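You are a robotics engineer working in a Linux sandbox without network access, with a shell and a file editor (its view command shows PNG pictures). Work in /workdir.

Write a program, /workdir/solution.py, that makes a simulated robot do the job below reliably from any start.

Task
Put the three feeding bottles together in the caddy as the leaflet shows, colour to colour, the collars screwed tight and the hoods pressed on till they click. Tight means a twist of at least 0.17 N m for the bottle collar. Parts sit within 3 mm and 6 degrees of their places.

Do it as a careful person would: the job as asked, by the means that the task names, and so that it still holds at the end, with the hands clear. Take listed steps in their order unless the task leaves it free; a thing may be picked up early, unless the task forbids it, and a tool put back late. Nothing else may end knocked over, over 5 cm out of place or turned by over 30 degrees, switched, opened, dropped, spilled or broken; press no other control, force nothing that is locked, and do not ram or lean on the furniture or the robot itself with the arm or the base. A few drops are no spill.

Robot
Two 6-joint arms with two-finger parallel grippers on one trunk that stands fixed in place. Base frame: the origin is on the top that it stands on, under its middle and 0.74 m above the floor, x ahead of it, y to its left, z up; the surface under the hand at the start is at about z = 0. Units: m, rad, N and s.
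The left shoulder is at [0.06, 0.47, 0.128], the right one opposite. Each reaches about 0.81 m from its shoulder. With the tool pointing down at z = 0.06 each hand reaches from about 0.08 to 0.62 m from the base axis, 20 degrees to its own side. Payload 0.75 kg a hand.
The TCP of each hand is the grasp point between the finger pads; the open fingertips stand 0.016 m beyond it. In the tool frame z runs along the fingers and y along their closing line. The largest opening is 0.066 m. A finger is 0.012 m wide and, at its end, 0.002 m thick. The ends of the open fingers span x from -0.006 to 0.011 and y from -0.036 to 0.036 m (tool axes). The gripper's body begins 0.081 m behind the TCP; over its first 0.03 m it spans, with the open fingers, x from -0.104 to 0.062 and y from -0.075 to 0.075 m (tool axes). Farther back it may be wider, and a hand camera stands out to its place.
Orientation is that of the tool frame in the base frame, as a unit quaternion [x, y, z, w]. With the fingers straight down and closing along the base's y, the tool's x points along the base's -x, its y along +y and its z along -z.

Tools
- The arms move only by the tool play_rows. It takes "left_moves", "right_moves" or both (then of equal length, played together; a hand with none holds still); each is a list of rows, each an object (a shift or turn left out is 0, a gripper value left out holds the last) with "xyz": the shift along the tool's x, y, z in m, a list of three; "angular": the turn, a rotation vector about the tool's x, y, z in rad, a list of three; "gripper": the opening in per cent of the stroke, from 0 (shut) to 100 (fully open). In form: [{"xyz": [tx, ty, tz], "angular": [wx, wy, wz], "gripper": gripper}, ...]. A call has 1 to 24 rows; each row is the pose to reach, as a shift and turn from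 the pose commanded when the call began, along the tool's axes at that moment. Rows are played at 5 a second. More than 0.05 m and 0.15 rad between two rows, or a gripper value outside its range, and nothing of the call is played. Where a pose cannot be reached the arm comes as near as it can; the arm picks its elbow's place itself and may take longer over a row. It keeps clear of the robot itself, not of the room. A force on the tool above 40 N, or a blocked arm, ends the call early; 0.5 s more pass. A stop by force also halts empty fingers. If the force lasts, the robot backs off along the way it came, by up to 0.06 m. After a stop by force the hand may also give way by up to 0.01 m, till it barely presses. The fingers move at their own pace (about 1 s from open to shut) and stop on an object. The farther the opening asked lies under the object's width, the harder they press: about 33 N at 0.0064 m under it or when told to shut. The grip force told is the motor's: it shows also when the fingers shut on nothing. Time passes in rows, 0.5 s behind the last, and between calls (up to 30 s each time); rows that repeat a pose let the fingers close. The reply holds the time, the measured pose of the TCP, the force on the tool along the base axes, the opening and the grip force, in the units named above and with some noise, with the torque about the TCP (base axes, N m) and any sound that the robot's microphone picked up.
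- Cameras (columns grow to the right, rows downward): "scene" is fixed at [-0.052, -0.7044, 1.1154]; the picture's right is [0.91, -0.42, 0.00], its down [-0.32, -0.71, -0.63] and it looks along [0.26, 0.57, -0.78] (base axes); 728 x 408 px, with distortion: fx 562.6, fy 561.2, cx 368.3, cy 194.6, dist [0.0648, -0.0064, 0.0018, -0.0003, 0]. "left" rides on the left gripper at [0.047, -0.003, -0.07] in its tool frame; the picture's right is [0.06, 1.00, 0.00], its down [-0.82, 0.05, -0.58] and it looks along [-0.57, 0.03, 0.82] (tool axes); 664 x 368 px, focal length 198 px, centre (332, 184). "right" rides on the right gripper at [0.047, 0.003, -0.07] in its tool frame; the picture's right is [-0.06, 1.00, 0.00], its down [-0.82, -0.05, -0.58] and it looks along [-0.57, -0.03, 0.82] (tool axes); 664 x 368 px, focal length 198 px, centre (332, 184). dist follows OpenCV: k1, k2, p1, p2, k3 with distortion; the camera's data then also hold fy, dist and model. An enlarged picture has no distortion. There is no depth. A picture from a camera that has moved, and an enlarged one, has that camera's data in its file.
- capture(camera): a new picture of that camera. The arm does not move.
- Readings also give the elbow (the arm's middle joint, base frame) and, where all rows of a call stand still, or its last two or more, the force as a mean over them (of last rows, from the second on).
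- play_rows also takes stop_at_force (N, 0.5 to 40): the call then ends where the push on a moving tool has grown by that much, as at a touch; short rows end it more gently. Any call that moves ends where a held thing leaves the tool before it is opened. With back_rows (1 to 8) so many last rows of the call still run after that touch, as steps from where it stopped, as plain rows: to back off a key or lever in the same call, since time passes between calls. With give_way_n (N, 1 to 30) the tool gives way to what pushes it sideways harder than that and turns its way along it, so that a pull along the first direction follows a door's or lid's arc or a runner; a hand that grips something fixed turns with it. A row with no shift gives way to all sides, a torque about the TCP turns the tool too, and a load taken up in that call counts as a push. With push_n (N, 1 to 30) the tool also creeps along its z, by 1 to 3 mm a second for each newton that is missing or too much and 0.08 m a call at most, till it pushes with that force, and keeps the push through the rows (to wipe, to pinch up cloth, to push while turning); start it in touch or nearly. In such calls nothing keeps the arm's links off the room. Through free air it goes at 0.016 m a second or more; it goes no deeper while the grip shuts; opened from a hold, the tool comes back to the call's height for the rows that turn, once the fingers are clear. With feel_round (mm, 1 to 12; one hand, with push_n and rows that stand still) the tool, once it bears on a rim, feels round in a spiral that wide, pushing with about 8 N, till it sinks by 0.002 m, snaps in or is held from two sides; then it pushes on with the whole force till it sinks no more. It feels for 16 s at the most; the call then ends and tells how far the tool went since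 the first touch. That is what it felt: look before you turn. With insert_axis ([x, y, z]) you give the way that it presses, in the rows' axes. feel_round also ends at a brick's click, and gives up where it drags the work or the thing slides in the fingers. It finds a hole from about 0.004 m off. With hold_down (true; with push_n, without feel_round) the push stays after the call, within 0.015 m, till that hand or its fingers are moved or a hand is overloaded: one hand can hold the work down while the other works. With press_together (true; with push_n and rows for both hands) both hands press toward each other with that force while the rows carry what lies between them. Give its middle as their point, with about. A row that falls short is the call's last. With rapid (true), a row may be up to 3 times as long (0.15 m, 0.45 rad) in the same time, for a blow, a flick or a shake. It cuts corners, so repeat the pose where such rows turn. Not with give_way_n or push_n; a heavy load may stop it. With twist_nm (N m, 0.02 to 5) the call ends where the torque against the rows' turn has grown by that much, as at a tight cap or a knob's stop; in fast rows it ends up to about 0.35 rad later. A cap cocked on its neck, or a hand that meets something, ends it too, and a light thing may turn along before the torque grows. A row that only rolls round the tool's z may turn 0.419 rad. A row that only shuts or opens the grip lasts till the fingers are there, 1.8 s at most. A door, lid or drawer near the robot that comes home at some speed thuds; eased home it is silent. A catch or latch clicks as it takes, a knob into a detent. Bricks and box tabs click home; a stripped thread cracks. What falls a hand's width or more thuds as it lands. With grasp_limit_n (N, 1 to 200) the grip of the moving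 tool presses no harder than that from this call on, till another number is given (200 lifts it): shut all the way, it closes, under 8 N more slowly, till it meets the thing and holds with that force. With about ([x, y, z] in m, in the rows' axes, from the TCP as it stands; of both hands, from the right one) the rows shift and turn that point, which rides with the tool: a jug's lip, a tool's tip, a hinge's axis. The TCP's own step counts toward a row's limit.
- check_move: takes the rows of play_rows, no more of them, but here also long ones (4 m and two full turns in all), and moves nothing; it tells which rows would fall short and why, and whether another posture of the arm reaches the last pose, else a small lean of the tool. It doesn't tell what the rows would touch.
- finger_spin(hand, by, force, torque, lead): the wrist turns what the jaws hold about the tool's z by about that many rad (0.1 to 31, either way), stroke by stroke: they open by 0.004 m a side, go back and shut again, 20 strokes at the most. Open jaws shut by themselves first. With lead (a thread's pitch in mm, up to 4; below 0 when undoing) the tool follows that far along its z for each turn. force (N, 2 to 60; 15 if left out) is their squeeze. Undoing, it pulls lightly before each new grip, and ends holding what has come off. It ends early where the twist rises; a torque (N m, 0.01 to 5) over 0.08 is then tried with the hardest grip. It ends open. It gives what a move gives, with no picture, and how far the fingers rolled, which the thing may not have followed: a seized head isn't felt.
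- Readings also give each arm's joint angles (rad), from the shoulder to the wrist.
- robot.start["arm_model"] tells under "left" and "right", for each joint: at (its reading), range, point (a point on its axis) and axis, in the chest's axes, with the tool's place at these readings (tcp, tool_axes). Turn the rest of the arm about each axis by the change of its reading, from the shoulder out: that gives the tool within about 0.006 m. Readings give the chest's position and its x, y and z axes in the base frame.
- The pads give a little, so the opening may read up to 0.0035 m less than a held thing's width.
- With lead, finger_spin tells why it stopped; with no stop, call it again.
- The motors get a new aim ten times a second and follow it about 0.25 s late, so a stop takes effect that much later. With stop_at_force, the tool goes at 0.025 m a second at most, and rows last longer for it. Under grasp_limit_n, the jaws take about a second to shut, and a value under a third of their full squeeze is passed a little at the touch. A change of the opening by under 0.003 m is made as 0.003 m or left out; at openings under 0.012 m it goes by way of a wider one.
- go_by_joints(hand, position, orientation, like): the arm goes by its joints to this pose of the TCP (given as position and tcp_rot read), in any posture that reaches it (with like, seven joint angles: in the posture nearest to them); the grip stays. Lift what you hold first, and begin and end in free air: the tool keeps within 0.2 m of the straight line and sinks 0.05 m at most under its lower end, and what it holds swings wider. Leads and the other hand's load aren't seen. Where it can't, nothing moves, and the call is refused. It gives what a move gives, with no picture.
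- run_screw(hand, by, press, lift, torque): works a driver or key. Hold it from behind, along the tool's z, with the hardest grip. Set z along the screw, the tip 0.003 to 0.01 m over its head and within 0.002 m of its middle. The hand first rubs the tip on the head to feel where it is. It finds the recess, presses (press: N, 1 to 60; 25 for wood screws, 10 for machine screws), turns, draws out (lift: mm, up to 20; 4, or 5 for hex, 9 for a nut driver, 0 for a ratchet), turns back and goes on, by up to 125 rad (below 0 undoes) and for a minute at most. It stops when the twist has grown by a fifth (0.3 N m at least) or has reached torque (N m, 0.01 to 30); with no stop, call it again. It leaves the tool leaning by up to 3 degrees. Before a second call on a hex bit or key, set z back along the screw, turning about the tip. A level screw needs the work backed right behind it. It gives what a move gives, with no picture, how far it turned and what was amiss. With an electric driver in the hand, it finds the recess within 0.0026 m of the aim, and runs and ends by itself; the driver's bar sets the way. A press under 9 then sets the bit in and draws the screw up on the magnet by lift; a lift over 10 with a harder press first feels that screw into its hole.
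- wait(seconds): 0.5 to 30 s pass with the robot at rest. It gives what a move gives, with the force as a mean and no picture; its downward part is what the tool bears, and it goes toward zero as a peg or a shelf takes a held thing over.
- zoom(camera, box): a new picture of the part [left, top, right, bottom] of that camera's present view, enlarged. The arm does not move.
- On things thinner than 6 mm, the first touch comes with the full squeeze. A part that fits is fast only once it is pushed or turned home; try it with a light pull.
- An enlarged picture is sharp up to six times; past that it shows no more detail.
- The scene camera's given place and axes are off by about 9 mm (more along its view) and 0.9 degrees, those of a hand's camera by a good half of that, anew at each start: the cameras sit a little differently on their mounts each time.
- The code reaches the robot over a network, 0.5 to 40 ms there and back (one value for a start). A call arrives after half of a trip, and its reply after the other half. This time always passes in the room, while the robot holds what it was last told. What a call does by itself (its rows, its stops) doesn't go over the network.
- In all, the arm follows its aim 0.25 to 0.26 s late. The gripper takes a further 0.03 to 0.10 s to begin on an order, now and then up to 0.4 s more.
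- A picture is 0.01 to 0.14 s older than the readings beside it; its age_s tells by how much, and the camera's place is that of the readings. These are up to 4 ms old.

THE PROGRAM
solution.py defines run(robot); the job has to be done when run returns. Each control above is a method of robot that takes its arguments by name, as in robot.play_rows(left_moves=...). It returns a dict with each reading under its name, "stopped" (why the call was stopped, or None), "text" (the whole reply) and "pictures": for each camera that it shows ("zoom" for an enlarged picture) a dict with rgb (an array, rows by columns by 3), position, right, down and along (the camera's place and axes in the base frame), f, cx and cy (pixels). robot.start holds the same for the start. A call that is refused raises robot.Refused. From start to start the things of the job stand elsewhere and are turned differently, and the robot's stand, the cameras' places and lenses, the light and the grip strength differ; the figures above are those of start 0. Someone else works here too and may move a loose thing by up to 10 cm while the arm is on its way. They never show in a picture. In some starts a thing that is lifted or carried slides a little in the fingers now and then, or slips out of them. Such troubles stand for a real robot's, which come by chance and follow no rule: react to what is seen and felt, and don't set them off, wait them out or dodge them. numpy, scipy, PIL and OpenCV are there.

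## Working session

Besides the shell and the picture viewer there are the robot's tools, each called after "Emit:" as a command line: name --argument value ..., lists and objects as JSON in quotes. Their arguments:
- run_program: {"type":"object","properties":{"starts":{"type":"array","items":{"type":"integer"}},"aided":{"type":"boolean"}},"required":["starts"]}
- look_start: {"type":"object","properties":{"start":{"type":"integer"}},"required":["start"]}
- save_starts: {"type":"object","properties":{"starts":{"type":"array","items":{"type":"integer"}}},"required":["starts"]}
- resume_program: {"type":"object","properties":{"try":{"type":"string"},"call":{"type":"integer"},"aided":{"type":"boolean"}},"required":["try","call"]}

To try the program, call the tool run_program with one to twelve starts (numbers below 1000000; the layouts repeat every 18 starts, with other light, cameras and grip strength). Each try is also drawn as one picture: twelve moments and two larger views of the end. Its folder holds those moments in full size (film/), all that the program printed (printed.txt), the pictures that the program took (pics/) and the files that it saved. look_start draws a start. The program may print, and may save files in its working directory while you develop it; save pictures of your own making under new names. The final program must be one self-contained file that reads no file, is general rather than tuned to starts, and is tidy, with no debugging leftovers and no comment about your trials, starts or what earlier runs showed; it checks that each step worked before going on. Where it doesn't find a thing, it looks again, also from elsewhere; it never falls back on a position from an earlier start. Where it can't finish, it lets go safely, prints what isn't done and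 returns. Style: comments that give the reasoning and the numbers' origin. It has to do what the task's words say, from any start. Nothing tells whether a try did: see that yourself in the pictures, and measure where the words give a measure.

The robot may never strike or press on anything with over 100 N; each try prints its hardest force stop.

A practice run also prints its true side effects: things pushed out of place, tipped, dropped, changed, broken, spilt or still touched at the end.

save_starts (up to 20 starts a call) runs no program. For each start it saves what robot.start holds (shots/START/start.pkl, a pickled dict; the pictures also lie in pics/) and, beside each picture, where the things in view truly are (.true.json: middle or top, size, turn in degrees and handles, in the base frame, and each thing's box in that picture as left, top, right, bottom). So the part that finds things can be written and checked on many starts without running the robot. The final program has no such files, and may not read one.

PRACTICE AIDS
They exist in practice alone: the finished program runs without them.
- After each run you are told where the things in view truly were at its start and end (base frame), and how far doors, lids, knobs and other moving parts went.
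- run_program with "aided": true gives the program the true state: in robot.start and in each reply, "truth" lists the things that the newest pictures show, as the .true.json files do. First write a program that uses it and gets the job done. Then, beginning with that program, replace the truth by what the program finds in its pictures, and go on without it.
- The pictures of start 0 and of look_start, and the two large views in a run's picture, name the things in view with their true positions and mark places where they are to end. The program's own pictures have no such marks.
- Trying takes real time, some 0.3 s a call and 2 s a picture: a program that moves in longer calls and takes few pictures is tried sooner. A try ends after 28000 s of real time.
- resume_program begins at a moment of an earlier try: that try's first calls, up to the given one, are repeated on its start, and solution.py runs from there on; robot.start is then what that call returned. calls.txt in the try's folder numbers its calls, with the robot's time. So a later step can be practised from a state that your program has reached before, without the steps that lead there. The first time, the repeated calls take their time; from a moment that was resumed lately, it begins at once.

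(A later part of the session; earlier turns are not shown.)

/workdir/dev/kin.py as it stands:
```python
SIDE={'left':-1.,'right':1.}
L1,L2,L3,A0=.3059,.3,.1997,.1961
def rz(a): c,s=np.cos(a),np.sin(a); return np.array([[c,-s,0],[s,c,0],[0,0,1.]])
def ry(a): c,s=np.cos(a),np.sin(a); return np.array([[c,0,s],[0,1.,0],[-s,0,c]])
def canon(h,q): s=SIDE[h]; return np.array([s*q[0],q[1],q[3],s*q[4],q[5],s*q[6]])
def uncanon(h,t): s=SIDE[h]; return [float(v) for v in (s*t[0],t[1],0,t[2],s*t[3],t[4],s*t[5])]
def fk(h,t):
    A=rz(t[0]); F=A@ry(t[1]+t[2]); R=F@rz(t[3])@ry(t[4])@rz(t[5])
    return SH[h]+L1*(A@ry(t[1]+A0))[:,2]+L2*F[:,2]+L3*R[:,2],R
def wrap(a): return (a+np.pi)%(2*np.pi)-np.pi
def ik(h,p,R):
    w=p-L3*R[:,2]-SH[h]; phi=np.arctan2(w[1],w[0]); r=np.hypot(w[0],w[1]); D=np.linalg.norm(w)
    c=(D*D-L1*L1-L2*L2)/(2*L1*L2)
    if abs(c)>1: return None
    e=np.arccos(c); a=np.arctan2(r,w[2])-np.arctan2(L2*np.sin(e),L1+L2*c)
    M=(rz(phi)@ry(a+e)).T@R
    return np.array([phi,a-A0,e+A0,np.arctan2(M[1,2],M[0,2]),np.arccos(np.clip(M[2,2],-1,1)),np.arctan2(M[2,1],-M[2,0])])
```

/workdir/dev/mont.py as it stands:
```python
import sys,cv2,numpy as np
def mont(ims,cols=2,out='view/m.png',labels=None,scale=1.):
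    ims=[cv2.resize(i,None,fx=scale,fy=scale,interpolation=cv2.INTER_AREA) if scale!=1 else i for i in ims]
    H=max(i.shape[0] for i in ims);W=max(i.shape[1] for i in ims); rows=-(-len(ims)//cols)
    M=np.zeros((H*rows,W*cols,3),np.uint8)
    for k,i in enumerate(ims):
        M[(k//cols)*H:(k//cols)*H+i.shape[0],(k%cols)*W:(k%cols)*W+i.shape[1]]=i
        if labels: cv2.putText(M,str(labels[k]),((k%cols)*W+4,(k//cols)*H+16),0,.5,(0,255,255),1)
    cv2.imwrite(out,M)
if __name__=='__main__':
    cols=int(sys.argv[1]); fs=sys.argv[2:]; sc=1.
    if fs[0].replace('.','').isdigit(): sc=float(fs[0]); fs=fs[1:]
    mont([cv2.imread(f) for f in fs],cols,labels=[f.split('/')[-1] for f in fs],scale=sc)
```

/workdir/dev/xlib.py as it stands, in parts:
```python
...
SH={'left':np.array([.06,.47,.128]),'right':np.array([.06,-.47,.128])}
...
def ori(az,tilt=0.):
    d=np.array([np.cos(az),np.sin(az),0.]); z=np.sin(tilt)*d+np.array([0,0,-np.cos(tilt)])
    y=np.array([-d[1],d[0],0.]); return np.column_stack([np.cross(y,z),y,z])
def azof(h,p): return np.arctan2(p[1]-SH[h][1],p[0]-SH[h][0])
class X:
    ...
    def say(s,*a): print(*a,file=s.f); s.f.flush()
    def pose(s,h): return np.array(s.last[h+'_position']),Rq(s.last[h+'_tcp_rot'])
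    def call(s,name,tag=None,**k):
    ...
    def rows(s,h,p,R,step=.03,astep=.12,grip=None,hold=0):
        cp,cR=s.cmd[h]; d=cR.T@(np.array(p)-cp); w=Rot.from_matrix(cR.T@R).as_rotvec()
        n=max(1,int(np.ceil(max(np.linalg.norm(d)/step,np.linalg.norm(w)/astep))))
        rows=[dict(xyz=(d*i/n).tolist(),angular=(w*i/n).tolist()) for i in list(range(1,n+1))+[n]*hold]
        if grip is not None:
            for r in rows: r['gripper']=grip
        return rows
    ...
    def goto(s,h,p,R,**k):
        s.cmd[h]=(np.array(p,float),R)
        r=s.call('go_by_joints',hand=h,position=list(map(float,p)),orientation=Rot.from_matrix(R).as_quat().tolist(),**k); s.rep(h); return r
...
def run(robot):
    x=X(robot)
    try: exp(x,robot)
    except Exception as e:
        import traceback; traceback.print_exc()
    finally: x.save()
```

Emit:
run_program --starts '[0,1,2]'

```text
start 0: the program ran to its end; ended at 119 s after 105 calls; force stops 0; side effects: none; picture: runs/004_start0/film.png
truly, at the start (base frame, m): bottle caddy middle [0.355, 0.124, 0.017], turned -91.0 degrees; vented feeding bottle middle [0.299, 0.473, 0.056], turned 53.0 degrees; bottle vent middle [0.303, 0.569, 0.016], turned -146.0 degrees; bottle teat middle [0.259, 0.317, 0.019], turned 61.0 degrees; vented feeding bottle middle [0.132, 0.209, 0.056], turned -174.0 degrees; bottle vent middle [0.533, 0.414, 0.016], turned 44.0 degrees; bottle teat middle [0.45, 0.142, 0.019], turned 94.0 degrees; vented feeding bottle middle [0.233, 0.213, 0.056], turned 45.0 degrees; bottle vent middle [0.475, 0.33, 0.016], turned 27.0 degrees; bottle teat middle [0.441, -0.225, 0.019], turned -172.0 degrees; bottle collar middle [0.23, 0.004, 0.013], turned 131.0 degrees; bottle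 hood middle [0.529, 0.072, 0.025], turned -20.0 degrees; bottle collar middle [0.535, -0.15, 0.013], turned 141.0 degrees; bottle hood middle [0.341, -0.204, 0.025], turned 63.0 degrees; bottle collar middle [0.511, -0.242, 0.013], turned 114.0 degrees; bottle hood middle [0.356, -0.328, 0.025], turned -66.0 degrees
truly, at the end (base frame, m): bottle caddy middle [0.355, 0.124, 0.017], turned -91.0 degrees; vented feeding bottle middle [0.299, 0.473, 0.056], turned 53.0 degrees; bottle vent middle [0.303, 0.569, 0.016], turned -146.0 degrees; bottle teat middle [0.259, 0.317, 0.019], turned 61.0 degrees; vented feeding bottle middle [0.132, 0.209, 0.056], turned -174.0 degrees; bottle vent middle [0.533, 0.414, 0.016], turned 44.0 degrees; bottle teat middle [0.45, 0.142, 0.019], turned 94.0 degrees; vented feeding bottle middle [0.233, 0.213, 0.056], turned 45.0 degrees; bottle vent middle [0.475, 0.33, 0.016], turned 27.0 degrees; bottle teat middle [0.441, -0.225, 0.019], turned -172.0 degrees; bottle collar middle [0.23, 0.004, 0.013], turned 131.0 degrees; bottle hood middle [0.529, 0.072, 0.025], turned -20.0 degrees; bottle collar middle [0.535, -0.15, 0.013], turned 141.0 degrees; bottle hood middle [0.341, -0.204, 0.025], turned 63.0 degrees; bottle collar middle [0.511, -0.242, 0.013], turned 114.0 degrees; bottle hood middle [0.356, -0.328, 0.025], turned -66.0 degrees

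start 1: the program ran to its end; ended at 119 s after 105 calls; force stops 0; side effects: none; picture: runs/004_start1/film.png
truly, at the start (base frame, m): bottle caddy middle [0.321, 0.029, 0.017], turned -98.0 degrees; vented feeding bottle middle [0.557, 0.274, 0.056], turned 179.0 degrees; bottle vent middle [0.454, 0.395, 0.016], turned 130.0 degrees; bottle teat middle [0.45, 0.043, 0.019], turned 149.0 degrees; vented feeding bottle middle [0.201, 0.272, 0.056], turned -23.0 degrees; bottle vent middle [0.128, 0.343, 0.016], turned 91.0 degrees; bottle teat middle [0.225, -0.216, 0.019], turned -6.0 degrees; vented feeding bottle middle [0.146, 0.061, 0.056], turned 89.0 degrees; bottle vent middle [0.401, 0.221, 0.016], turned -44.0 degrees; bottle teat middle [0.213, -0.141, 0.019], turned 18.0 degrees; bottle collar middle [0.129, -0.246, 0.013], turned 33.0 degrees; bottle hood middle [0.366, -0.172, 0.025], turned 62.0 degrees; bottle collar middle [0.471, -0.091, 0.013], turned -153.0 degrees; bottle hood middle [0.48, -0.373, 0.025], turned -2.0 degrees; bottle collar middle [0.454, -0.262, 0.013], turned 93.0 degrees; bottle hood middle [0.311, -0.328, 0.025], turned 121.0 degrees
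truly, at the end (base frame, m): bottle caddy middle [0.321, 0.029, 0.017], turned -98.0 degrees; vented feeding bottle middle [0.557, 0.274, 0.056], turned 179.0 degrees; bottle vent middle [0.454, 0.395, 0.016], turned 130.0 degrees; bottle teat middle [0.45, 0.043, 0.019], turned 149.0 degrees; vented feeding bottle middle [0.201, 0.272, 0.056], turned -23.0 degrees; bottle vent middle [0.128, 0.343, 0.016], turned 91.0 degrees; bottle teat middle [0.225, -0.216, 0.019], turned -6.0 degrees; vented feeding bottle middle [0.146, 0.061, 0.056], turned 89.0 degrees; bottle vent middle [0.401, 0.221, 0.016], turned -44.0 degrees; bottle teat middle [0.213, -0.141, 0.019], turned 18.0 degrees; bottle collar middle [0.129, -0.246, 0.013], turned 33.0 degrees; bottle hood middle [0.366, -0.172, 0.025], turned 62.0 degrees; bottle collar middle [0.471, -0.091, 0.013], turned -153.0 degrees; bottle hood middle [0.48, -0.373, 0.025], turned -2.0 degrees; bottle collar middle [0.454, -0.262, 0.013], turned 93.0 degrees; bottle hood middle [0.311, -0.328, 0.025], turned 121.0 degrees

start 2: the program ran to its end; ended at 120 s after 105 calls; force stops 0; side effects: none; picture: runs/004_start2/film.png
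truly, at the start (base frame, m): bottle caddy middle [0.244, -0.027, 0.017], turned -82.0 degrees; vented feeding bottle middle [0.44, 0.489, 0.056], turned 92.0 degrees; bottle vent middle [0.202, 0.315, 0.016], turned 62.0 degrees; bottle teat middle [0.442, -0.138, 0.019], turned 178.0 degrees; vented feeding bottle middle [0.447, 0.142, 0.056], turned -101.0 degrees; bottle vent middle [0.359, 0.26, 0.016], turned -118.0 degrees; bottle teat middle [0.512, 0.241, 0.019], turned 16.0 degrees; vented feeding bottle middle [0.377, 0.363, 0.056], turned 126.0 degrees; bottle vent middle [0.226, 0.431, 0.016], turned -121.0 degrees; bottle teat middle [0.223, 0.208, 0.019], turned 156.0 degrees; bottle collar middle [0.447, -0.038, 0.013], turned 117.0 degrees; bottle hood middle [0.306, 0.186, 0.025], turned 171.0 degrees; bottle collar middle [0.316, -0.263, 0.013], turned -127.0 degrees; bottle hood middle [0.471, -0.297, 0.025], turned 136.0 degrees; bottle collar middle [0.508, 0.06, 0.013], turned -171.0 degrees; bottle hood middle [0.542, -0.134, 0.025], turned 96.0 degrees
truly, at the end (base frame, m): bottle caddy middle [0.244, -0.027, 0.017], turned -82.0 degrees; vented feeding bottle middle [0.44, 0.489, 0.056], turned 92.0 degrees; bottle vent middle [0.202, 0.315, 0.016], turned 62.0 degrees; bottle teat middle [0.442, -0.138, 0.019], turned 178.0 degrees; vented feeding bottle middle [0.447, 0.142, 0.056], turned -101.0 degrees; bottle vent middle [0.359, 0.26, 0.016], turned -118.0 degrees; bottle teat middle [0.512, 0.241, 0.019], turned 16.0 degrees; vented feeding bottle middle [0.377, 0.363, 0.056], turned 126.0 degrees; bottle vent middle [0.226, 0.431, 0.016], turned -121.0 degrees; bottle collar middle [0.447, -0.038, 0.013], turned 117.0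 degrees; bottle hood middle [0.306, 0.186, 0.025], turned 171.0 degrees; bottle collar middle [0.316, -0.263, 0.013], turned -127.0 degrees; bottle hood middle [0.471, -0.297, 0.025], turned 136.0 degrees; bottle collar middle [0.508, 0.06, 0.013], turned -171.0 degrees; bottle hood middle [0.542, -0.134, 0.025], turned 96.0 degrees; bottle leaflet middle [0.705, 0.173, 0.133], turned -88.0 degrees
```

```bash
cd /workdir; ls runs; cat > /tmp/a.py <<'EOF'
exec(open('dev/xlib.py').read()); exec(open('dev/kin.py').read())
import glob
np.set_printoptions(suppress=True,linewidth=200,precision=4)
rec=pickle.load(open(sorted(glob.glob('runs/*/rec.pkl'))[0],'rb'))
prev=None
for h,tag,tc,L in rec:
    if h!='left': continue
    q=canon(h,L[h+'_joint angles']); p,R=fk(h,q)
    print(f'{str(tag):7s}',L['clock'],'fk',((p-L[h+'_position'])*1e3).round(1),'err',((tc-q)*1e3).round(0).astype(int),'moved',((q-prev)*1e3).round(0).astype(int) if prev is not None else '')
    prev=q
EOF
python3 /tmp/a.py | sed -n '1,34p;69,102p'
```

```text
002_start0
003_start0
004_start0
004_start1
004_start2
goto    1.5 fk [-0.2 -0.3  0.2] err [  6 -28   4  -2  -2   5] moved 
(1, 0)  3.6 fk [0.4 0.4 0.2] err [ -1  -7 -13   6  -7  -6] moved [ 7 -2  2 14 -2  7]
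(1, 0)  4.3 fk [-0.1 -0.2  0.1] err [ -4  -6 -12  -2  -1  -1] moved [ -4   0   0 -18 -21  -9]
(2, 2)  5.7 fk [-0.2 -0.3  0.3] err [  0 -16   3  -1   4   0] moved [14  0  0 -8  4 30]
(4, 0)  7.0 fk [0.2 0.1 0. ] err [ -5 -24  -2   0   4   0] moved [-24   0   1 -25  21   5]
(1, 0)  7.7 fk [-0.1  0.4 -0.3] err [  5 -12   4   2  -5  -2] moved [  0   0   4  47 -11 -11]
(1, 2)  8.9 fk [-0.   0.1  0.3] err [  2 -29   7   1   0  -5] moved [  2 -31   0   5  27 -29]
(2, 0)  9.8 fk [ 0.1 -0.1  0.1] err [-2 -3  0 -4 -5 -4] moved [ 22   5   0 -36  -9  36]
(4, 0)  11.2 fk [-0.4 -0.3  0. ] err [  2 -25   6  -6 -10  -3] moved [  0  -5  14  -2  -9 -36]
(1, 2)  12.3 fk [0.4 0.1 0.3] err [ -1   1 -13   2   1   2] moved [-19  10  -9  30   2   7]
(1, 0)  13.0 fk [-0.2  0.4 -0.3] err [  5 -23 -15  -6  -7   7] moved [ 23   0 -10 -37 -12  19]
(2, 0)  14.0 fk [-0.2 -0.5 -0.2] err [ 3  1  3  3  3 -1] moved [-16   9   8  19   3 -19]
(4, 2)  15.7 fk [0.1 0.3 0.4] err [ 2 -1  5  2 -1  0] moved [18  7  9 28 11 38]
(1, 0)  16.4 fk [-0.1  0.1 -0.2] err [ -4  -9 -14  -4  -6  -3] moved [-13   0 -10  -2   0 -47]
(1, 0)  17.2 fk [-0.3 -0.3  0.2] err [ -2 -28 -15   1  -4   1] moved [-14   0  -9   9  -9  51]
(2, 2)  18.5 fk [ 0.3 -0.2  0.2] err [ 3  0  3 -4  5 -3] moved [  0   0  12 -29   3 -40]
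(4, 0)  19.9 fk [-0.  -0.1 -0.1] err [  4 -25 -14   2  -1  -2] moved [ 16   0 -15  33 -28 -11]
(1, 0)  20.7 fk [-0.6  0.2 -0.3] err [  0 -10 -13  -8   0   4] moved [ -9   0   0 -25  23   9]
(1, 2)  21.8 fk [ 0.1 -0.   0.2] err [ 4 -4 -1 -3  6 -3] moved [ 13   0  15 -19  16 -12]
(2, 0)  22.8 fk [-0.   0.1  0.6] err [ -3 -28  -1   1  -8   5] moved [-18  -6   0  16 -16  34]
(4, 0)  24.1 fk [-0.3  0.3  0.3] err [ -1 -27 -15  -2  -2   4] moved [ -9 -10 -15   3   4  16]
(1, 2)  25.2 fk [-0.4  0.3 -0.6] err [  4 -11 -10   0  -6  -8] moved [  4   0   0   0  -2 -36]
(1, 0)  26.0 fk [-0.3  0.1  0.1] err [  8   3 -15  -6  -7  -2] moved [  2   5  -2  -8 -19 -28]
(2, 0)  26.9 fk [-0.5 -0.3  0. ] err [  4 -23  -8   8   7   1] moved [15 -5  0 17 24 22]
(4, 2)  28.7 fk [0.  0.1 0.3] err [  2   2 -16  -1  -1  -3] moved [ 11   2  -2 -44  -3 -21]
(1, 0)  29.5 fk [-0.2  0.3  0.1] err [-6  1 -3  1 -6  1] moved [-5  0  0  6 -9 51]
(1, 0)  30.4 fk [-0.3  0.2 -0.1] err [-10  -4   1   5   0 -11] moved [-9  1 14 19  5 -4]
(2, 2)  31.7 fk [-0.3 -0.4  0.2] err [  2 -17  -7   4  -1  -8] moved [ 0 -1  0 22 11 -5]
(4, 0)  33.1 fk [-0.2  0.1 -0.3] err [ -4 -22  -2  -3  -2  -6] moved [ -2 -16   9 -50 -30 -40]
(1, 0)  33.9 fk [ 0.2 -0.2  0. ] err [ 0 -6  0  6  3 -3] moved [ 7  0  1 43  9 37]
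(1, 2)  35.0 fk [0.5 0.2 0. ] err [ -3   6 -24  -2   7  -7] moved [-14  23  -5  25   8 -18]
wait    36.5 fk [ 0.4 -0.4  0.2] err [ -1   6 -22  -2   7  -7] moved [-2  0 -2  0  0  0]
wait    38.1 fk [-0.1 -0.2  0.1] err [ -1   6 -21  -2   5  -7] moved [ 0  0 -1  0  2  0]
wait    39.6 fk [-0.4 -0.1 -0.2] err [ -1   6 -21  -2   5  -7] moved [0 0 0 0 0 0]
goto    80.1 fk [-0.1  0.3 -1. ] err [  4  -5 -19  -3  -7   9] moved [   0   88  -45   17 -370    1]
(1, 0)  82.1 fk [ 0.  -0.2  0.2] err [  2   2 -11  -3   4   7] moved [ 1  1  7 -5 -3 14]
(1, 0)  82.8 fk [-0.2  0.1  0.2] err [  2 -18 -11  -1  -8 -10] moved [ 13   0 -26 -28   1 -26]
(2, 2)  84.2 fk [ 0.1  0.2 -0. ] err [-6 -9  3  4 -1 -5] moved [-13   7  10  11  11  49]
(4, 0)  85.5 fk [-0.5 -0.4 -0.4] err [  2 -32   0   4  -1 -11] moved [ 14   0  11  26   3 -25]
(1, 0)  86.4 fk [-0.1 -0.6 -0.6] err [ -5  -6 -15   5  -4  -7] moved [-14  13 -16   7  -1 -19]
(1, 2)  87.5 fk [-0.  -0.8 -0.2] err [ -5 -37 -23   4   4   0] moved [ 0  0 -4 19 -4 13]
(2, 0)  88.5 fk [0.  0.5 0.2] err [  3 -41   5  -8  -9   6] moved [  6  -2  13 -17 -21  13]
(4, 0)  90.0 fk [ 0.4  0.6 -0.1] err [ -3 -43  -4  -1   1  -5] moved [  0 -11  20  21   5 -41]
(1, 2)  91.1 fk [-0.2  0.5 -0.2] err [ -3  -3 -26  -1   1   3] moved [ -9  -1 -15 -58 -12  43]
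(1, 0)  92.0 fk [-0.4  0.5 -0.4] err [ -7 -12  -5   9   1  -4] moved [-7  0  2 33 25 23]
(2, 0)  93.0 fk [ 0.   0.4 -0.4] err [  2 -30 -14   2 -12  -7] moved [  0   1  -6 -26  -7 -16]
(4, 2)  94.7 fk [0.3 0.4 0.5] err [  1  -5 -19  -8   1  -1] moved [  0   2 -12  -3 -13 -57]
(1, 0)  95.5 fk [0.  0.  0.6] err [ 2 -7 -8  9 -1 -4] moved [10  0 -2 29 23 33]
(1, 0)  96.2 fk [-0.1 -0.2  0.4] err [ -5 -18   1   3  -3  -1] moved [  0   0   7   0 -28  14]
(2, 2)  97.5 fk [-0.2  0.3  0.1] err [ 0 -9  5  2 -3 -7] moved [ 11  12   6 -19  26   5]
(4, 0)  98.9 fk [-0.1 -0.7 -0.1] err [ -3 -20  -6   1 -13  -3] moved [-25   2 -27  42 -17 -26]
(1, 0)  99.6 fk [ 0.1  0.1 -0.2] err [  3 -13   6   0  -6  -1] moved [ 11   0   0 -37  10   5]
(1, 2)  100.8 fk [-0.  -0.2  0.8] err [  1 -46   4   1  -3   4] moved [ 0 -9  6 40  4  9]
(2, 0)  101.7 fk [0.3 0.3 0.1] err [  0 -27  12   0  -8  -5] moved [  9   0   8 -55  -2  19]
(4, 0)  103.1 fk [-0.1  0.5 -0.4] err [ -6 -19   7   7  -3  -8] moved [ -2   0  11  33  16 -30]
(1, 2)  104.2 fk [-0.4 -0.4 -0.3] err [  3 -26  -1  -5 -10  -5] moved [  2   0   0 -33   3   0]
(1, 0)  105.0 fk [-0.1  0.3 -0.3] err [ -3 -51  -3  -1 -12   5] moved [  1   0  -2  -2 -31  39]
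(2, 0)  106.1 fk [ 0.1 -0.3 -0.1] err [ -1 -16 -11   3   1  -5] moved [ -7   0  -9  19  14 -35]
(4, 2)  107.8 fk [-0.2 -0.2 -0.1] err [  2 -49   9   7 -10   0] moved [18 -5 16 30  3 42]
(1, 0)  108.6 fk [-0.2 -0.3 -0.2] err [ -3 -16 -10  -5  -3  -3] moved [ -7   0   0  -4 -19 -39]
(1, 0)  109.4 fk [-0.2  0.4 -0.2] err [ -7 -10 -11   3  -3 -11] moved [ -5  23 -40 -45  25 -14]
(2, 2)  110.9 fk [ 0.1  0.4 -0.3] err [  1 -46   8   4  -8  -2] moved [  5   0   3  14 -11  40]
(4, 0)  112.3 fk [0.1 0.  0.9] err [  0 -25   7   4  -5 -13] moved [  7  -2  42 -11  -7 -21]
(1, 0)  113.1 fk [ 0.2 -0.2  0.1] err [ -3 -47  -7   0  -9   3] moved [-12  -3 -26  26  -2  -3]
(1, 2)  114.3 fk [-0.1  0.1  0.1] err [ -1 -45   6  -4  -9  -2] moved [-20  -7   2 -12  -7 -14]
wait    115.8 fk [ 0.1  0.2 -0.2] err [ -1 -45   6  -4  -9  -2] moved [0 0 0 0 0 0]
wait    117.3 fk [-0.4 -0.2 -0.3] err [  0 -43   4  -4  -9  -2] moved [-1 -2  2  0  0  0]
wait    118.9 fk [-0.3  0.  -0.7] err [  0 -43   4  -4  -9  -2] moved [0 0 0 0 0 0]
```

```bash
cd /workdir; cat > /tmp/a.py <<'EOF'
exec(open('dev/xlib.py').read()); exec(open('dev/kin.py').read())
import glob
np.set_printoptions(suppress=True,linewidth=200,precision=4)
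for f in sorted(glob.glob('runs/004*/rec.pkl')):
  rec=pickle.load(open(f,'rb'))
  for hh in('left','right'):
    R=[r for r in rec if r[0]==hh]
    for b in range(3):
        B=R[b*34:b*34+31]; q=np.array([canon(hh,r[3][hh+'_joint angles']) for r in B]); e=(np.array([r[2] for r in B])-q)[1:]*1e3; m=np.diff(q,axis=0)*1e3
        s=''
        for j in range(6):
            up=e[m[:,j]>3.5,j]; dn=e[m[:,j]<-3.5,j]
            s+=f' |{up.mean():5.1f}±{up.std():3.1f} {dn.mean():5.1f}±{dn.std():3.1f}'
        print(f[-14:-8],hh[0],b,s)
EOF
python3 /tmp/a.py 2>/dev/null
```

```text
start0 l 0  |  2.1±2.2  -3.2±3.1 |  1.0±2.9 -25.8±2.7 |  2.3±2.8 -15.7±3.4 |  2.8±2.5  -3.4±2.3 |  2.2±3.2  -5.2±2.6 |  0.9±3.3  -4.2±2.8
start0 l 1  |  2.0±2.0  -2.1±1.6 | -7.4±9.1 -39.7±0.0 | -1.2±4.7 -11.3±6.3 |  1.3±2.7  -2.4±2.4 |  2.6±2.5  -3.9±4.7 |  0.6±3.8  -3.4±3.7
start0 l 2  |  1.6±1.3  -3.9±2.1 | -8.8±1.4 -45.9±2.2 |  3.3±5.8 -14.2±6.2 |  4.1±2.9  -1.2±3.4 | -1.8±2.2  -5.7±5.5 | -0.3±4.3  -6.6±3.9
start0 r 0  |  3.2±2.1  -1.9±2.1 | -0.7±2.4 -29.7±2.1 |  1.8±2.9  -9.3±3.6 |  3.0±1.8  -1.5±2.3 |  2.1±3.4  -6.1±4.1 |  5.2±3.0  -2.3±4.3
start0 r 1  |  2.0±1.6  -2.1±2.2 | -5.5±1.9 -43.4±0.7 |  0.7±4.9 -11.2±4.0 |  3.6±2.7  -2.4±3.4 |  0.6±3.2  -5.3±3.5 |  3.5±3.2  -0.7±2.9
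start0 r 2  |  2.4±1.7  -1.8±2.6 | -6.7±6.4 -49.7±0.6 | -1.5±5.9  -9.3±6.9 |  3.5±3.1  -3.2±4.1 | -1.2±4.0  -8.5±3.2 |  4.3±2.9  -2.4±5.9
start1 l 0  |  3.1±2.8  -3.1±2.5 | -0.6±1.9 -26.9±6.3 |  3.0±3.8 -13.1±3.4 |  2.8±2.3  -3.7±2.7 |  3.0±2.6  -6.6±2.4 |  3.0±3.4  -4.1±3.7
start1 l 1  |  2.7±2.1  -2.5±1.1 | -3.9±1.1 -44.8±0.2 |  2.7±3.1 -13.0±5.5 |  2.0±2.8  -3.4±2.4 |  1.3±3.9  -4.4±3.6 |  2.2±4.2  -2.9±3.7
start1 l 2  |  2.8±1.7  -3.4±1.5 | -4.4±2.7 -45.4±1.7 |  3.6±4.0 -11.8±8.1 |  2.7±3.5  -2.3±3.1 | -1.9±4.5  -6.0±3.9 |  0.6±3.6  -5.2±3.7
start1 r 0  |  2.6±1.7  -0.1±2.0 |  0.2±4.0 -25.7±8.0 |  0.9±2.8 -13.6±1.3 |  2.4±1.8  -2.7±2.1 |  2.2±2.4  -6.6±2.7 |  5.6±2.9  -1.1±3.0
start1 r 1  |  1.7±1.8  -3.4±1.4 | -5.5±2.3 -40.4±2.7 |  0.1±3.2 -14.5±3.3 |  3.5±2.8  -2.4±2.7 |  3.1±2.9  -6.6±2.7 |  1.6±2.6  -0.8±2.6
start1 r 2  |  2.2±1.6  -2.5±1.6 | -6.5±1.9 -47.7±0.6 |  1.6±5.0 -11.0±5.1 |  2.6±3.3  -0.9±2.9 | -1.4±4.1  -6.9±5.3 |  3.3±4.3  -2.4±4.1
start2 l 0  |  2.1±1.6  -1.9±1.8 |  2.3±2.8 -24.6±6.9 | -0.6±2.2 -13.5±1.8 |  2.8±1.7  -2.8±2.1 |  1.5±2.3  -5.3±2.2 |  3.7±3.7  -3.6±3.9
start2 l 1  |  1.3±1.2  -2.4±1.3 | -4.3±2.7 -42.7±0.0 |  0.2±3.1 -12.1±4.2 |  1.9±2.5  -1.3±2.2 |  1.2±3.7  -4.0±3.8 |  2.0±2.8  -4.7±1.9
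start2 l 2  |  2.6±1.5  -2.3±2.0 | -5.6±1.2 -44.9±3.0 | -0.2±3.5 -12.8±5.9 |  3.1±3.8  -2.8±3.1 | -0.1±1.8  -4.3±4.5 |  4.5±3.9  -5.0±4.2
start2 r 0  |  2.2±2.3  -3.6±1.8 |  0.8±0.9 -29.3±1.1 |  1.9±2.7 -14.6±2.8 |  3.3±2.3  -2.6±2.0 |  3.6±1.0  -4.4±3.2 |  3.3±4.0  -2.9±3.6
start2 r 1  |  1.4±1.2  -3.7±1.2 | -3.0±0.6 -39.7±0.0 |  0.2±3.3 -14.2±4.4 |  3.5±2.8  -2.8±3.0 |  3.9±3.6  -4.6±3.2 |  1.8±2.9  -2.7±2.8
start2 r 2  |  1.8±1.4  -2.9±1.3 | -4.1±2.4 -44.5±1.2 |  0.7±4.4 -15.4±2.6 |  3.8±3.2  -1.7±4.0 |  1.0±4.2  -7.3±5.0 |  4.2±3.0  -2.2±3.7
```

```bash
cd /workdir; cat > dev/ctl.py <<'EOF'
def band(h,t):
    b=t[1]+t[2]; R=fk(h,t)[1]; d=np.array([np.cos(t[0]),np.sin(t[0]),0]); rt=L3*R[:,2]@d
    u=L1*np.sin(t[1]+A0)+L2*np.sin(b)+.3*rt
    c=np.array([0,-13.2-64*(u-.3),-6,0,-1.5-20*rt,0]); w=np.array([2.5,13.7+31*(u-.3),7,2.7,3.8,3])
    return c*1e-3,w*1e-3
class Y(X):
    def q(s,h): return canon(h,s.last[h+'_joint angles'])
    def sync(s,h):
        p,R=s.pose(h); s.goto(h,p+[0,0,.005],R)
    def plan(s,h,p,R,v=.035,va=.11,hold=0,comp=True):
        p0,R0=s.pose(h); w=Rot.from_matrix(R0.T@R).as_rotvec()
        n=int(np.ceil(1.5*max(np.linalg.norm(p-p0)/v,np.linalg.norm(w)/va)))+1; out=[]; qp=ik(h,p0,R0)
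        for i in range(1,n+1):
            f=i/n; f=f*f*(3-2*f); q=ik(h,p0+f*(p-p0),R0@Rot.from_rotvec(f*w).as_matrix())
            if q is None: raise ValueError('reach')
            if i==1: sg=np.zeros(6); q0=qp
            dq=q-qp; sg=np.where(np.abs(dq)>1e-3/n,np.sign(dq),sg*0); c,b=band(h,q); out.append(q+c+sg*b); qp=q
        return out+[out[-1]]*hold,q,sg
    def play(s,h,qs,grip=None,tag=None,**k):
        for i in range(0,len(qs),24):
            cp,cR=s.cmd[h]; rows=[]
            for q in qs[i:i+24]:
                p,R=fk(h,q); rows.append(dict(xyz=(cR.T@(p-cp)).tolist(),angular=Rot.from_matrix(cR.T@R).as_rotvec().tolist()))
                if grip is not None: rows[-1]['gripper']=grip
            s.cmd[h]=(p,R); r=s.call('play_rows',tag,**{h+'_moves':rows},**k)
            if r['stopped']: s.say('STOP',r['text']); break
        return r
    def mv(s,h,p,R,v=.035,va=.11,hold=0,grip=None,tag=None,**k):
        p=np.array(p,float); qs,q,sg=s.plan(h,p,R,v,va,hold); r=s.play(h,qs,grip,tag,**k); pm,Rm=s.pose(h); L=s.last
        s.log[-1]+=(dict(want=q,sg=sg,n=len(qs),qc=qs[-1]),)
        s.say('   ',h,'t',L['clock'],'p',pm.round(4),'err mm',((pm-p)*1e3).round(1),'mrad',((ik(h,pm,Rm)-q)*1e3).round(0),'F',L[h+'_wrist_force'],'gap',L[h+'_finger_gap'],L[h+'_grasp_force'],L.get('sound',''))
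        return r
def polar(h,r,az,z): return SH[h]*[1,1,0]+[r*np.cos(az),r*np.sin(az),z]
EOF
cat > dev/e3.py <<'EOF'
def exp(x,robot):
    rng=np.random.default_rng(2)
    for h in('left','right'): x.sync(h)
    def park(h): x.mv(h,polar(h,.3,-SIDE[h]*.3,.25),ori(-SIDE[h]*.3,0))
    park('right')
    for h in('left','right'):
        s=SIDE[h]
        for (r,az,z,tilt,yaw) in ((.45,.9,.2,0,0),(.45,.9,.2,0,.8),(.45,.9,.2,0,-.8),(.45,.9,.2,0,0),(.52,.9,.17,0,0),(.52,.9,.17,.3,0),(.6,.9,.17,.5,0),(.45,.9,.17,.5,0),(.35,.9,.17,.3,0),(.25,.8,.18,0,0),(.35,.6,.18,0,0),(.45,.6,.16,0,0),(.45,.75,.16,0,0),(.45,.6,.16,0,0),(.45,.6,.25,0,0),(.45,.6,.16,0,0),(.35,.3,.16,0,.5),(.45,1.1,.17,0.2,-.5),(.4,1.1,.17,0.,-1.5),(.4,1.1,.17,0.,0),(.4,.7,.17,0.,1.5),(.4,.7,.17,0.,0)):
            x.mv(h,polar(h,r,s*az,z),ori(s*(az+yaw),tilt)); x.call('capture',camera=h,tag='cal')
        if h=='left': side=(('vent',(.533,.414),.05),('teat',(.45,.142),None),('bottle',(.299,.473),.075))
        else: side=(('collar',(.535,-.15),None),('hood',(.356,-.328),.05),('teat',(.441,-.225),None))
        for n,t,z in side:
            if z is None: continue
            az=azof(h,t); d=np.array([np.cos(az),np.sin(az),0]); T=np.array([*t,0])
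            if n=='bottle': continue
            x.mv(h,T-d*.03+[0,0,.18],ori(az,.9)); x.mv(h,T-d*.03+[0,0,z],ori(az,.9)); x.call('capture',camera=h,tag='side'); x.call('zoom',camera=h,box=[232,70,432,182],tag='side')
            x.mv(h,T-d*.03+[0,0,.18],ori(az,.9))
        park(h)
    x.call('capture',camera='scene')
EOF
cat dev/xlib.py dev/kin.py dev/ctl.py dev/e3.py > solution.py
```

```text
(no output)
```

Emit:
run_program --starts '[0]' --aided true

```text
start 0: the program ran to its end; ended at 0 s after 0 calls; force stops 0; side effects: none; picture: runs/005_start0/film.png
truly, at the start (base frame, m): bottle caddy middle [0.355, 0.124, 0.017], turned -91.0 degrees; vented feeding bottle middle [0.299, 0.473, 0.056], turned 53.0 degrees; bottle vent middle [0.303, 0.569, 0.016], turned -146.0 degrees; bottle teat middle [0.259, 0.317, 0.019], turned 61.0 degrees; vented feeding bottle middle [0.132, 0.209, 0.056], turned -174.0 degrees; bottle vent middle [0.533, 0.414, 0.016], turned 44.0 degrees; bottle teat middle [0.45, 0.142, 0.019], turned 94.0 degrees; vented feeding bottle middle [0.233, 0.213, 0.056], turned 45.0 degrees; bottle vent middle [0.475, 0.33, 0.016], turned 27.0 degrees; bottle teat middle [0.441, -0.225, 0.019], turned -172.0 degrees; bottle collar middle [0.23, 0.004, 0.013], turned 131.0 degrees; bottle hood middle [0.529, 0.072, 0.025], turned -20.0 degrees; bottle collar middle [0.535, -0.15, 0.013], turned 141.0 degrees; bottle hood middle [0.341, -0.204, 0.025], turned 63.0 degrees; bottle collar middle [0.511, -0.242, 0.013], turned 114.0 degrees; bottle hood middle [0.356, -0.328, 0.025], turned -66.0 degrees
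truly, at the end (base frame, m): bottle caddy middle [0.355, 0.124, 0.017], turned -91.0 degrees; vented feeding bottle middle [0.299, 0.473, 0.056], turned 53.0 degrees; bottle vent middle [0.303, 0.569, 0.016], turned -146.0 degrees; bottle teat middle [0.259, 0.317, 0.019], turned 61.0 degrees; vented feeding bottle middle [0.132, 0.209, 0.056], turned -174.0 degrees; bottle vent middle [0.533, 0.414, 0.016], turned 44.0 degrees; bottle teat middle [0.45, 0.142, 0.019], turned 94.0 degrees; vented feeding bottle middle [0.233, 0.213, 0.056], turned 45.0 degrees; bottle vent middle [0.475, 0.33, 0.016], turned 27.0 degrees; bottle teat middle [0.441, -0.225, 0.019], turned -172.0 degrees; bottle collar middle [0.23, 0.004, 0.013], turned 131.0 degrees; bottle hood middle [0.529, 0.072, 0.025], turned -20.0 degrees; bottle collar middle [0.535, -0.15, 0.013], turned 141.0 degrees; bottle hood middle [0.341, -0.204, 0.025], turned 63.0 degrees; bottle collar middle [0.511, -0.242, 0.013], turned 114.0 degrees; bottle hood middle [0.356, -0.328, 0.025], turned -66.0 degrees
Traceback (most recent call last):
  File "solution.py", line 56, in run
    try: exp(x,robot)
         ~~~^^^^^^^^^
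  File "solution.py", line 112, in exp
    for h in('left','right'): x.sync(h)
                              ^^^^^^
AttributeError: 'X' object has no attribute 'sync'
```

```bash
cd /workdir; d=$(ls -d runs/* | tail -1); grep -v '^#' $d/log.txt | cut -c1-150 | head -40; python3 -c "
import pickle
L=pickle.load(open('$d/log.pkl','rb'))
print({str(t) for e in L for t in e[2].get('truth',[]) if 'leaf' in t['name'] or not 'bottle' in t['name']})"; python3 dev/mont.py 2 $d/pics/*zoom.png
```

```text
set()[ WARN:0@0.028] global loadsave.cpp:275 findDecoder imread_('runs/005_start0/pics/*zoom.png'): can't open/read file: check file path/integrity
Traceback (most recent call last):
  File "/workdir/dev/mont.py", line 13, in <module>
    mont([cv2.imread(f) for f in fs],cols,labels=[f.split('/')[-1] for f in fs],scale=sc)
    ~~~~^^^^^^^^^^^^^^^^^^^^^^^^^^^^^^^^^^^^^^^^^^^^^^^^^^^^^^^^^^^^^^^^^^^^^^^^^^^^^^^^^
  File "/workdir/dev/mont.py", line 4, in mont
    H=max(i.shape[0] for i in ims);W=max(i.shape[1] for i in ims); rows=-(-len(ims)//cols)
  File "/workdir/dev/mont.py", line 4, in <genexpr>
    H=max(i.shape[0] for i in ims);W=max(i.shape[1] for i in ims); rows=-(-len(ims)//cols)
          ^^^^^^^
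AttributeError: 'NoneType' object has no attribute 'shape'
```

View /workdir/view/m.png

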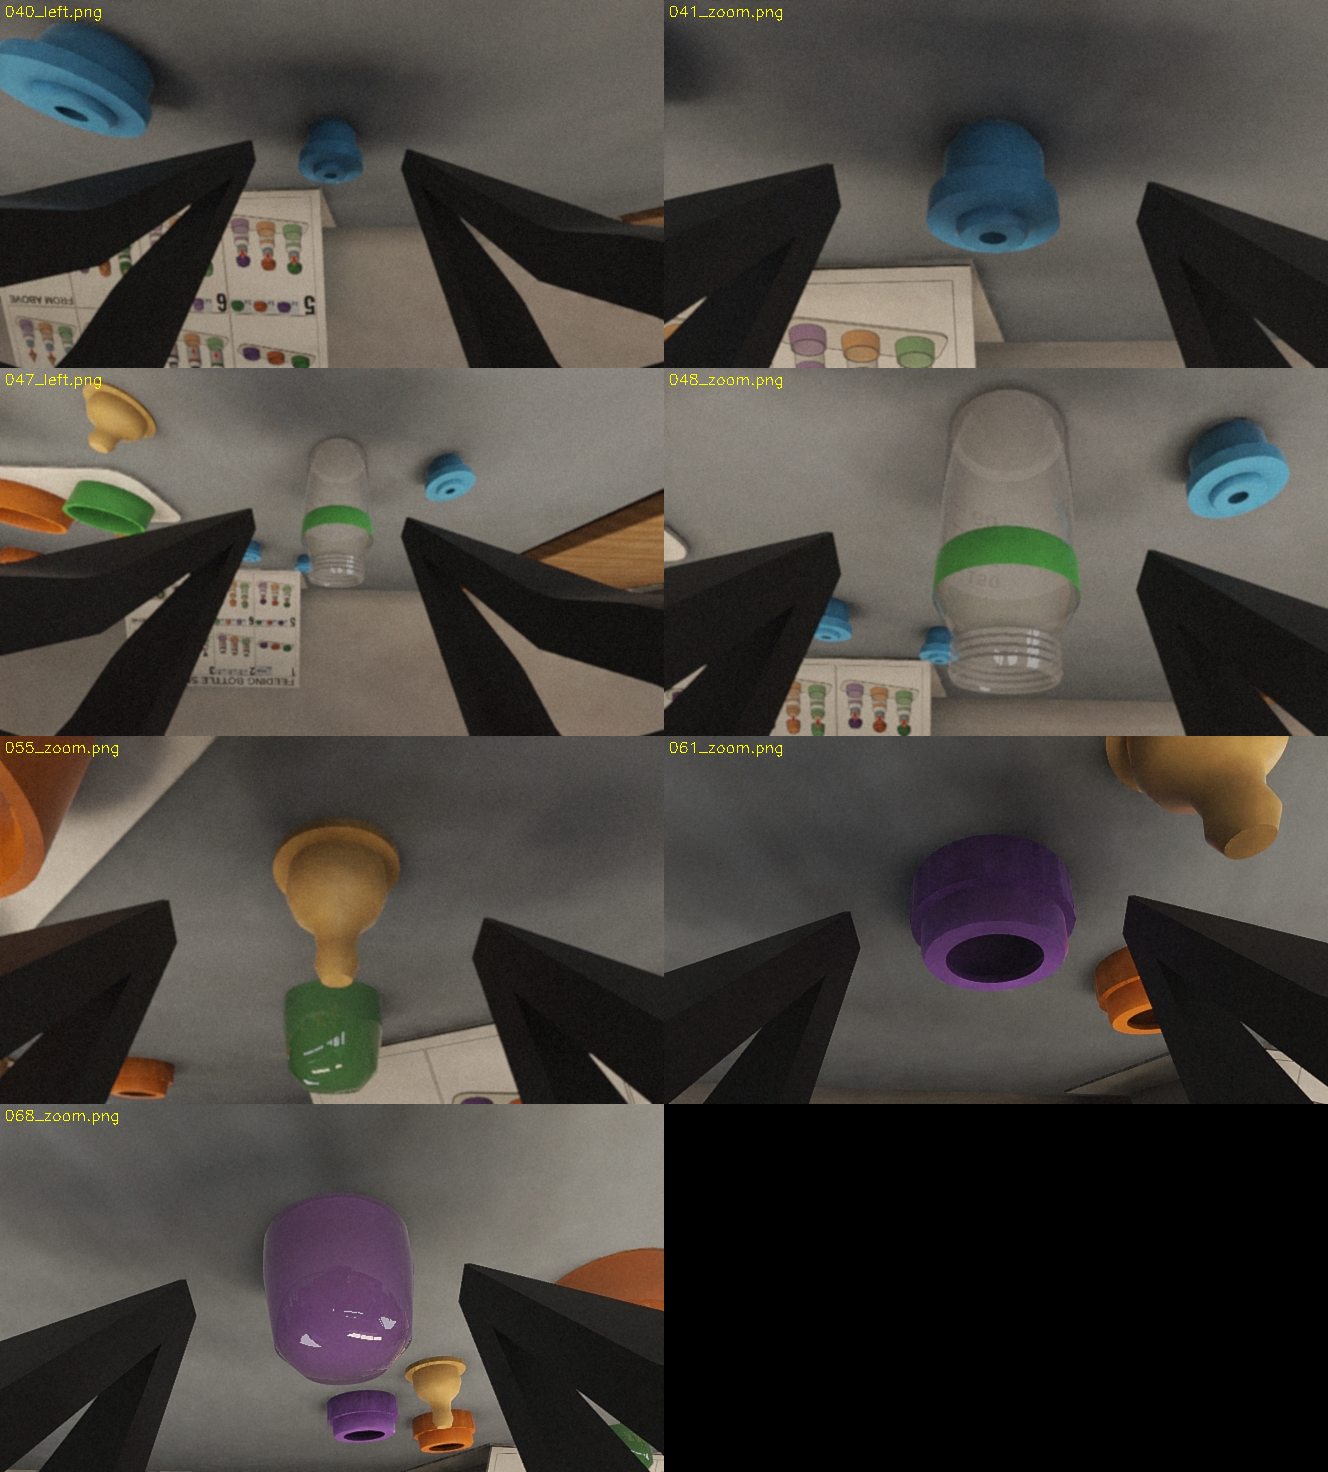

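```bash
cd /workdir; sed -i 's/x=X(robot)/x=Y(robot)/' dev/xlib.py; cat >> dev/ctl.py <<'EOF'
def zoom_at(x,h,pic,P,size,tag):
    d=np.array(P)-pic['position']; z=d@pic['along']; u=pic['cx']+pic['f']*(d@pic['right'])/z; v=pic['cy']+pic['f']*(d@pic['down'])/z
    H,W=pic['rgb'].shape[:2]; hh=min(H/2,max(H/12,pic['f']*(size/2/z+.05))); hw=hh*W/H
    u=np.clip(u,hw,W-hw); v=np.clip(v,hh,H-hh)
    return x.call('zoom',camera=h,box=[int(u-hw),int(v-hh),int(u+hw),int(v+hh)],tag=tag)
EOF
python3 - <<'EOF'
s=open('dev/e3.py').read()
a=s.index("        if h=='left': side"); b=s.index("        park(h)\n    x.call")
s=s[:a]+'''        if h=='left': side=(((.5,.43,.05),-.12,.9,[('vent',(.533,.414,.016),.045)]),((.36,.23,.07),-.7,.8,[('teat',(.45,.142,.019),.045),('ring',(.357,.124,.02),.07)]))
        else: side=(((.31,-.35,.05),.45,.9,[('hood',(.356,-.328,.025),.06),('teat',(.441,-.225,.019),.045),('collar',(.511,-.242,.013),.04)]),((.27,-.07,.08),1.3,.9,[('bottle',(.233,.213,.056),.12),('neck',(.233,.213,.095),.05),('ring',(.353,.034,.02),.06),('collar',(.23,.004,.013),.05)]))
        for p,az,tilt,things in side:
            p=np.array(p); up=p*[1,1,0]+[0,0,.2]
            x.mv(h,up,ori(az,tilt)); x.mv(h,p,ori(az,tilt),hold=2); pic=x.call('capture',camera=h,tag='side')['pictures'][h]
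            for n,P,size in things: zoom_at(x,h,pic,P,size,n)
            x.mv(h,up,ori(az,tilt))
'''+s[b:]
open('dev/e3.py','w').write(s)
EOF
cat dev/xlib.py dev/kin.py dev/ctl.py dev/e3.py > solution.py
```

```text
(no output)
```

Emit:
run_program --starts '[0]' --aided true

```text
start 0: the program ran to its end; ended at 70 s after 52 calls; force stops 0; side effects: none; picture: runs/006_start0/film.png
truly, at the start (base frame, m): bottle caddy middle [0.355, 0.124, 0.017], turned -91.0 degrees; vented feeding bottle middle [0.299, 0.473, 0.056], turned 53.0 degrees; bottle vent middle [0.303, 0.569, 0.016], turned -146.0 degrees; bottle teat middle [0.259, 0.317, 0.019], turned 61.0 degrees; vented feeding bottle middle [0.132, 0.209, 0.056], turned -174.0 degrees; bottle vent middle [0.533, 0.414, 0.016], turned 44.0 degrees; bottle teat middle [0.45, 0.142, 0.019], turned 94.0 degrees; vented feeding bottle middle [0.233, 0.213, 0.056], turned 45.0 degrees; bottle vent middle [0.475, 0.33, 0.016], turned 27.0 degrees; bottle teat middle [0.441, -0.225, 0.019], turned -172.0 degrees; bottle collar middle [0.23, 0.004, 0.013], turned 131.0 degrees; bottle hood middle [0.529, 0.072, 0.025], turned -20.0 degrees; bottle collar middle [0.535, -0.15, 0.013], turned 141.0 degrees; bottle hood middle [0.341, -0.204, 0.025], turned 63.0 degrees; bottle collar middle [0.511, -0.242, 0.013], turned 114.0 degrees; bottle hood middle [0.356, -0.328, 0.025], turned -66.0 degrees
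truly, at the end (base frame, m): bottle caddy middle [0.355, 0.124, 0.017], turned -91.0 degrees; vented feeding bottle middle [0.299, 0.473, 0.056], turned 53.0 degrees; bottle vent middle [0.303, 0.569, 0.016], turned -146.0 degrees; bottle teat middle [0.259, 0.317, 0.019], turned 61.0 degrees; vented feeding bottle middle [0.132, 0.209, 0.056], turned -174.0 degrees; bottle vent middle [0.533, 0.414, 0.016], turned 44.0 degrees; bottle teat middle [0.45, 0.142, 0.019], turned 94.0 degrees; vented feeding bottle middle [0.233, 0.213, 0.056], turned 45.0 degrees; bottle vent middle [0.475, 0.33, 0.016], turned 27.0 degrees; bottle teat middle [0.441, -0.225, 0.019], turned -172.0 degrees; bottle collar middle [0.23, 0.004, 0.013], turned 131.0 degrees; bottle hood middle [0.529, 0.072, 0.025], turned -20.0 degrees; bottle collar middle [0.535, -0.15, 0.013], turned 141.0 degrees; bottle hood middle [0.341, -0.204, 0.025], turned 63.0 degrees; bottle collar middle [0.511, -0.242, 0.013], turned 114.0 degrees; bottle hood middle [0.356, -0.328, 0.025], turned -66.0 degrees
Traceback (most recent call last):
  File "solution.py", line 56, in run
    try: exp(x,robot)
         ~~~^^^^^^^^^
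  File "solution.py", line 130, in exp
    x.mv(h,up,ori(az,tilt))
    ~~~~^^^^^^^^^^^^^^^^^^^
  File "solution.py", line 105, in mv
    p=np.array(p,float); qs,q,sg=s.plan(h,p,R,v,va,hold); r=s.play(h,qs,grip,tag,**k); pm,Rm=s.pose(h); L=s.last
                                                            ~~~~~~^^^^^^^^^^^^^^^^^^^
  File "solution.py", line 101, in play
    s.cmd[h]=(p,R); r=s.call('play_rows',tag,**{h+'_moves':rows},**k)
                      ~~~~~~^^^^^^^^^^^^^^^^^^^^^^^^^^^^^^^^^^^^^^^^^
  File "solution.py", line 19, in call
    t=time.time(); r=getattr(s.r,name)(**k); dt=time.time()-t
                     ~~~~~~~~~~~~~~~~~^^^^^
Refused: row 1 steps farther than a row can; nothing moved
```

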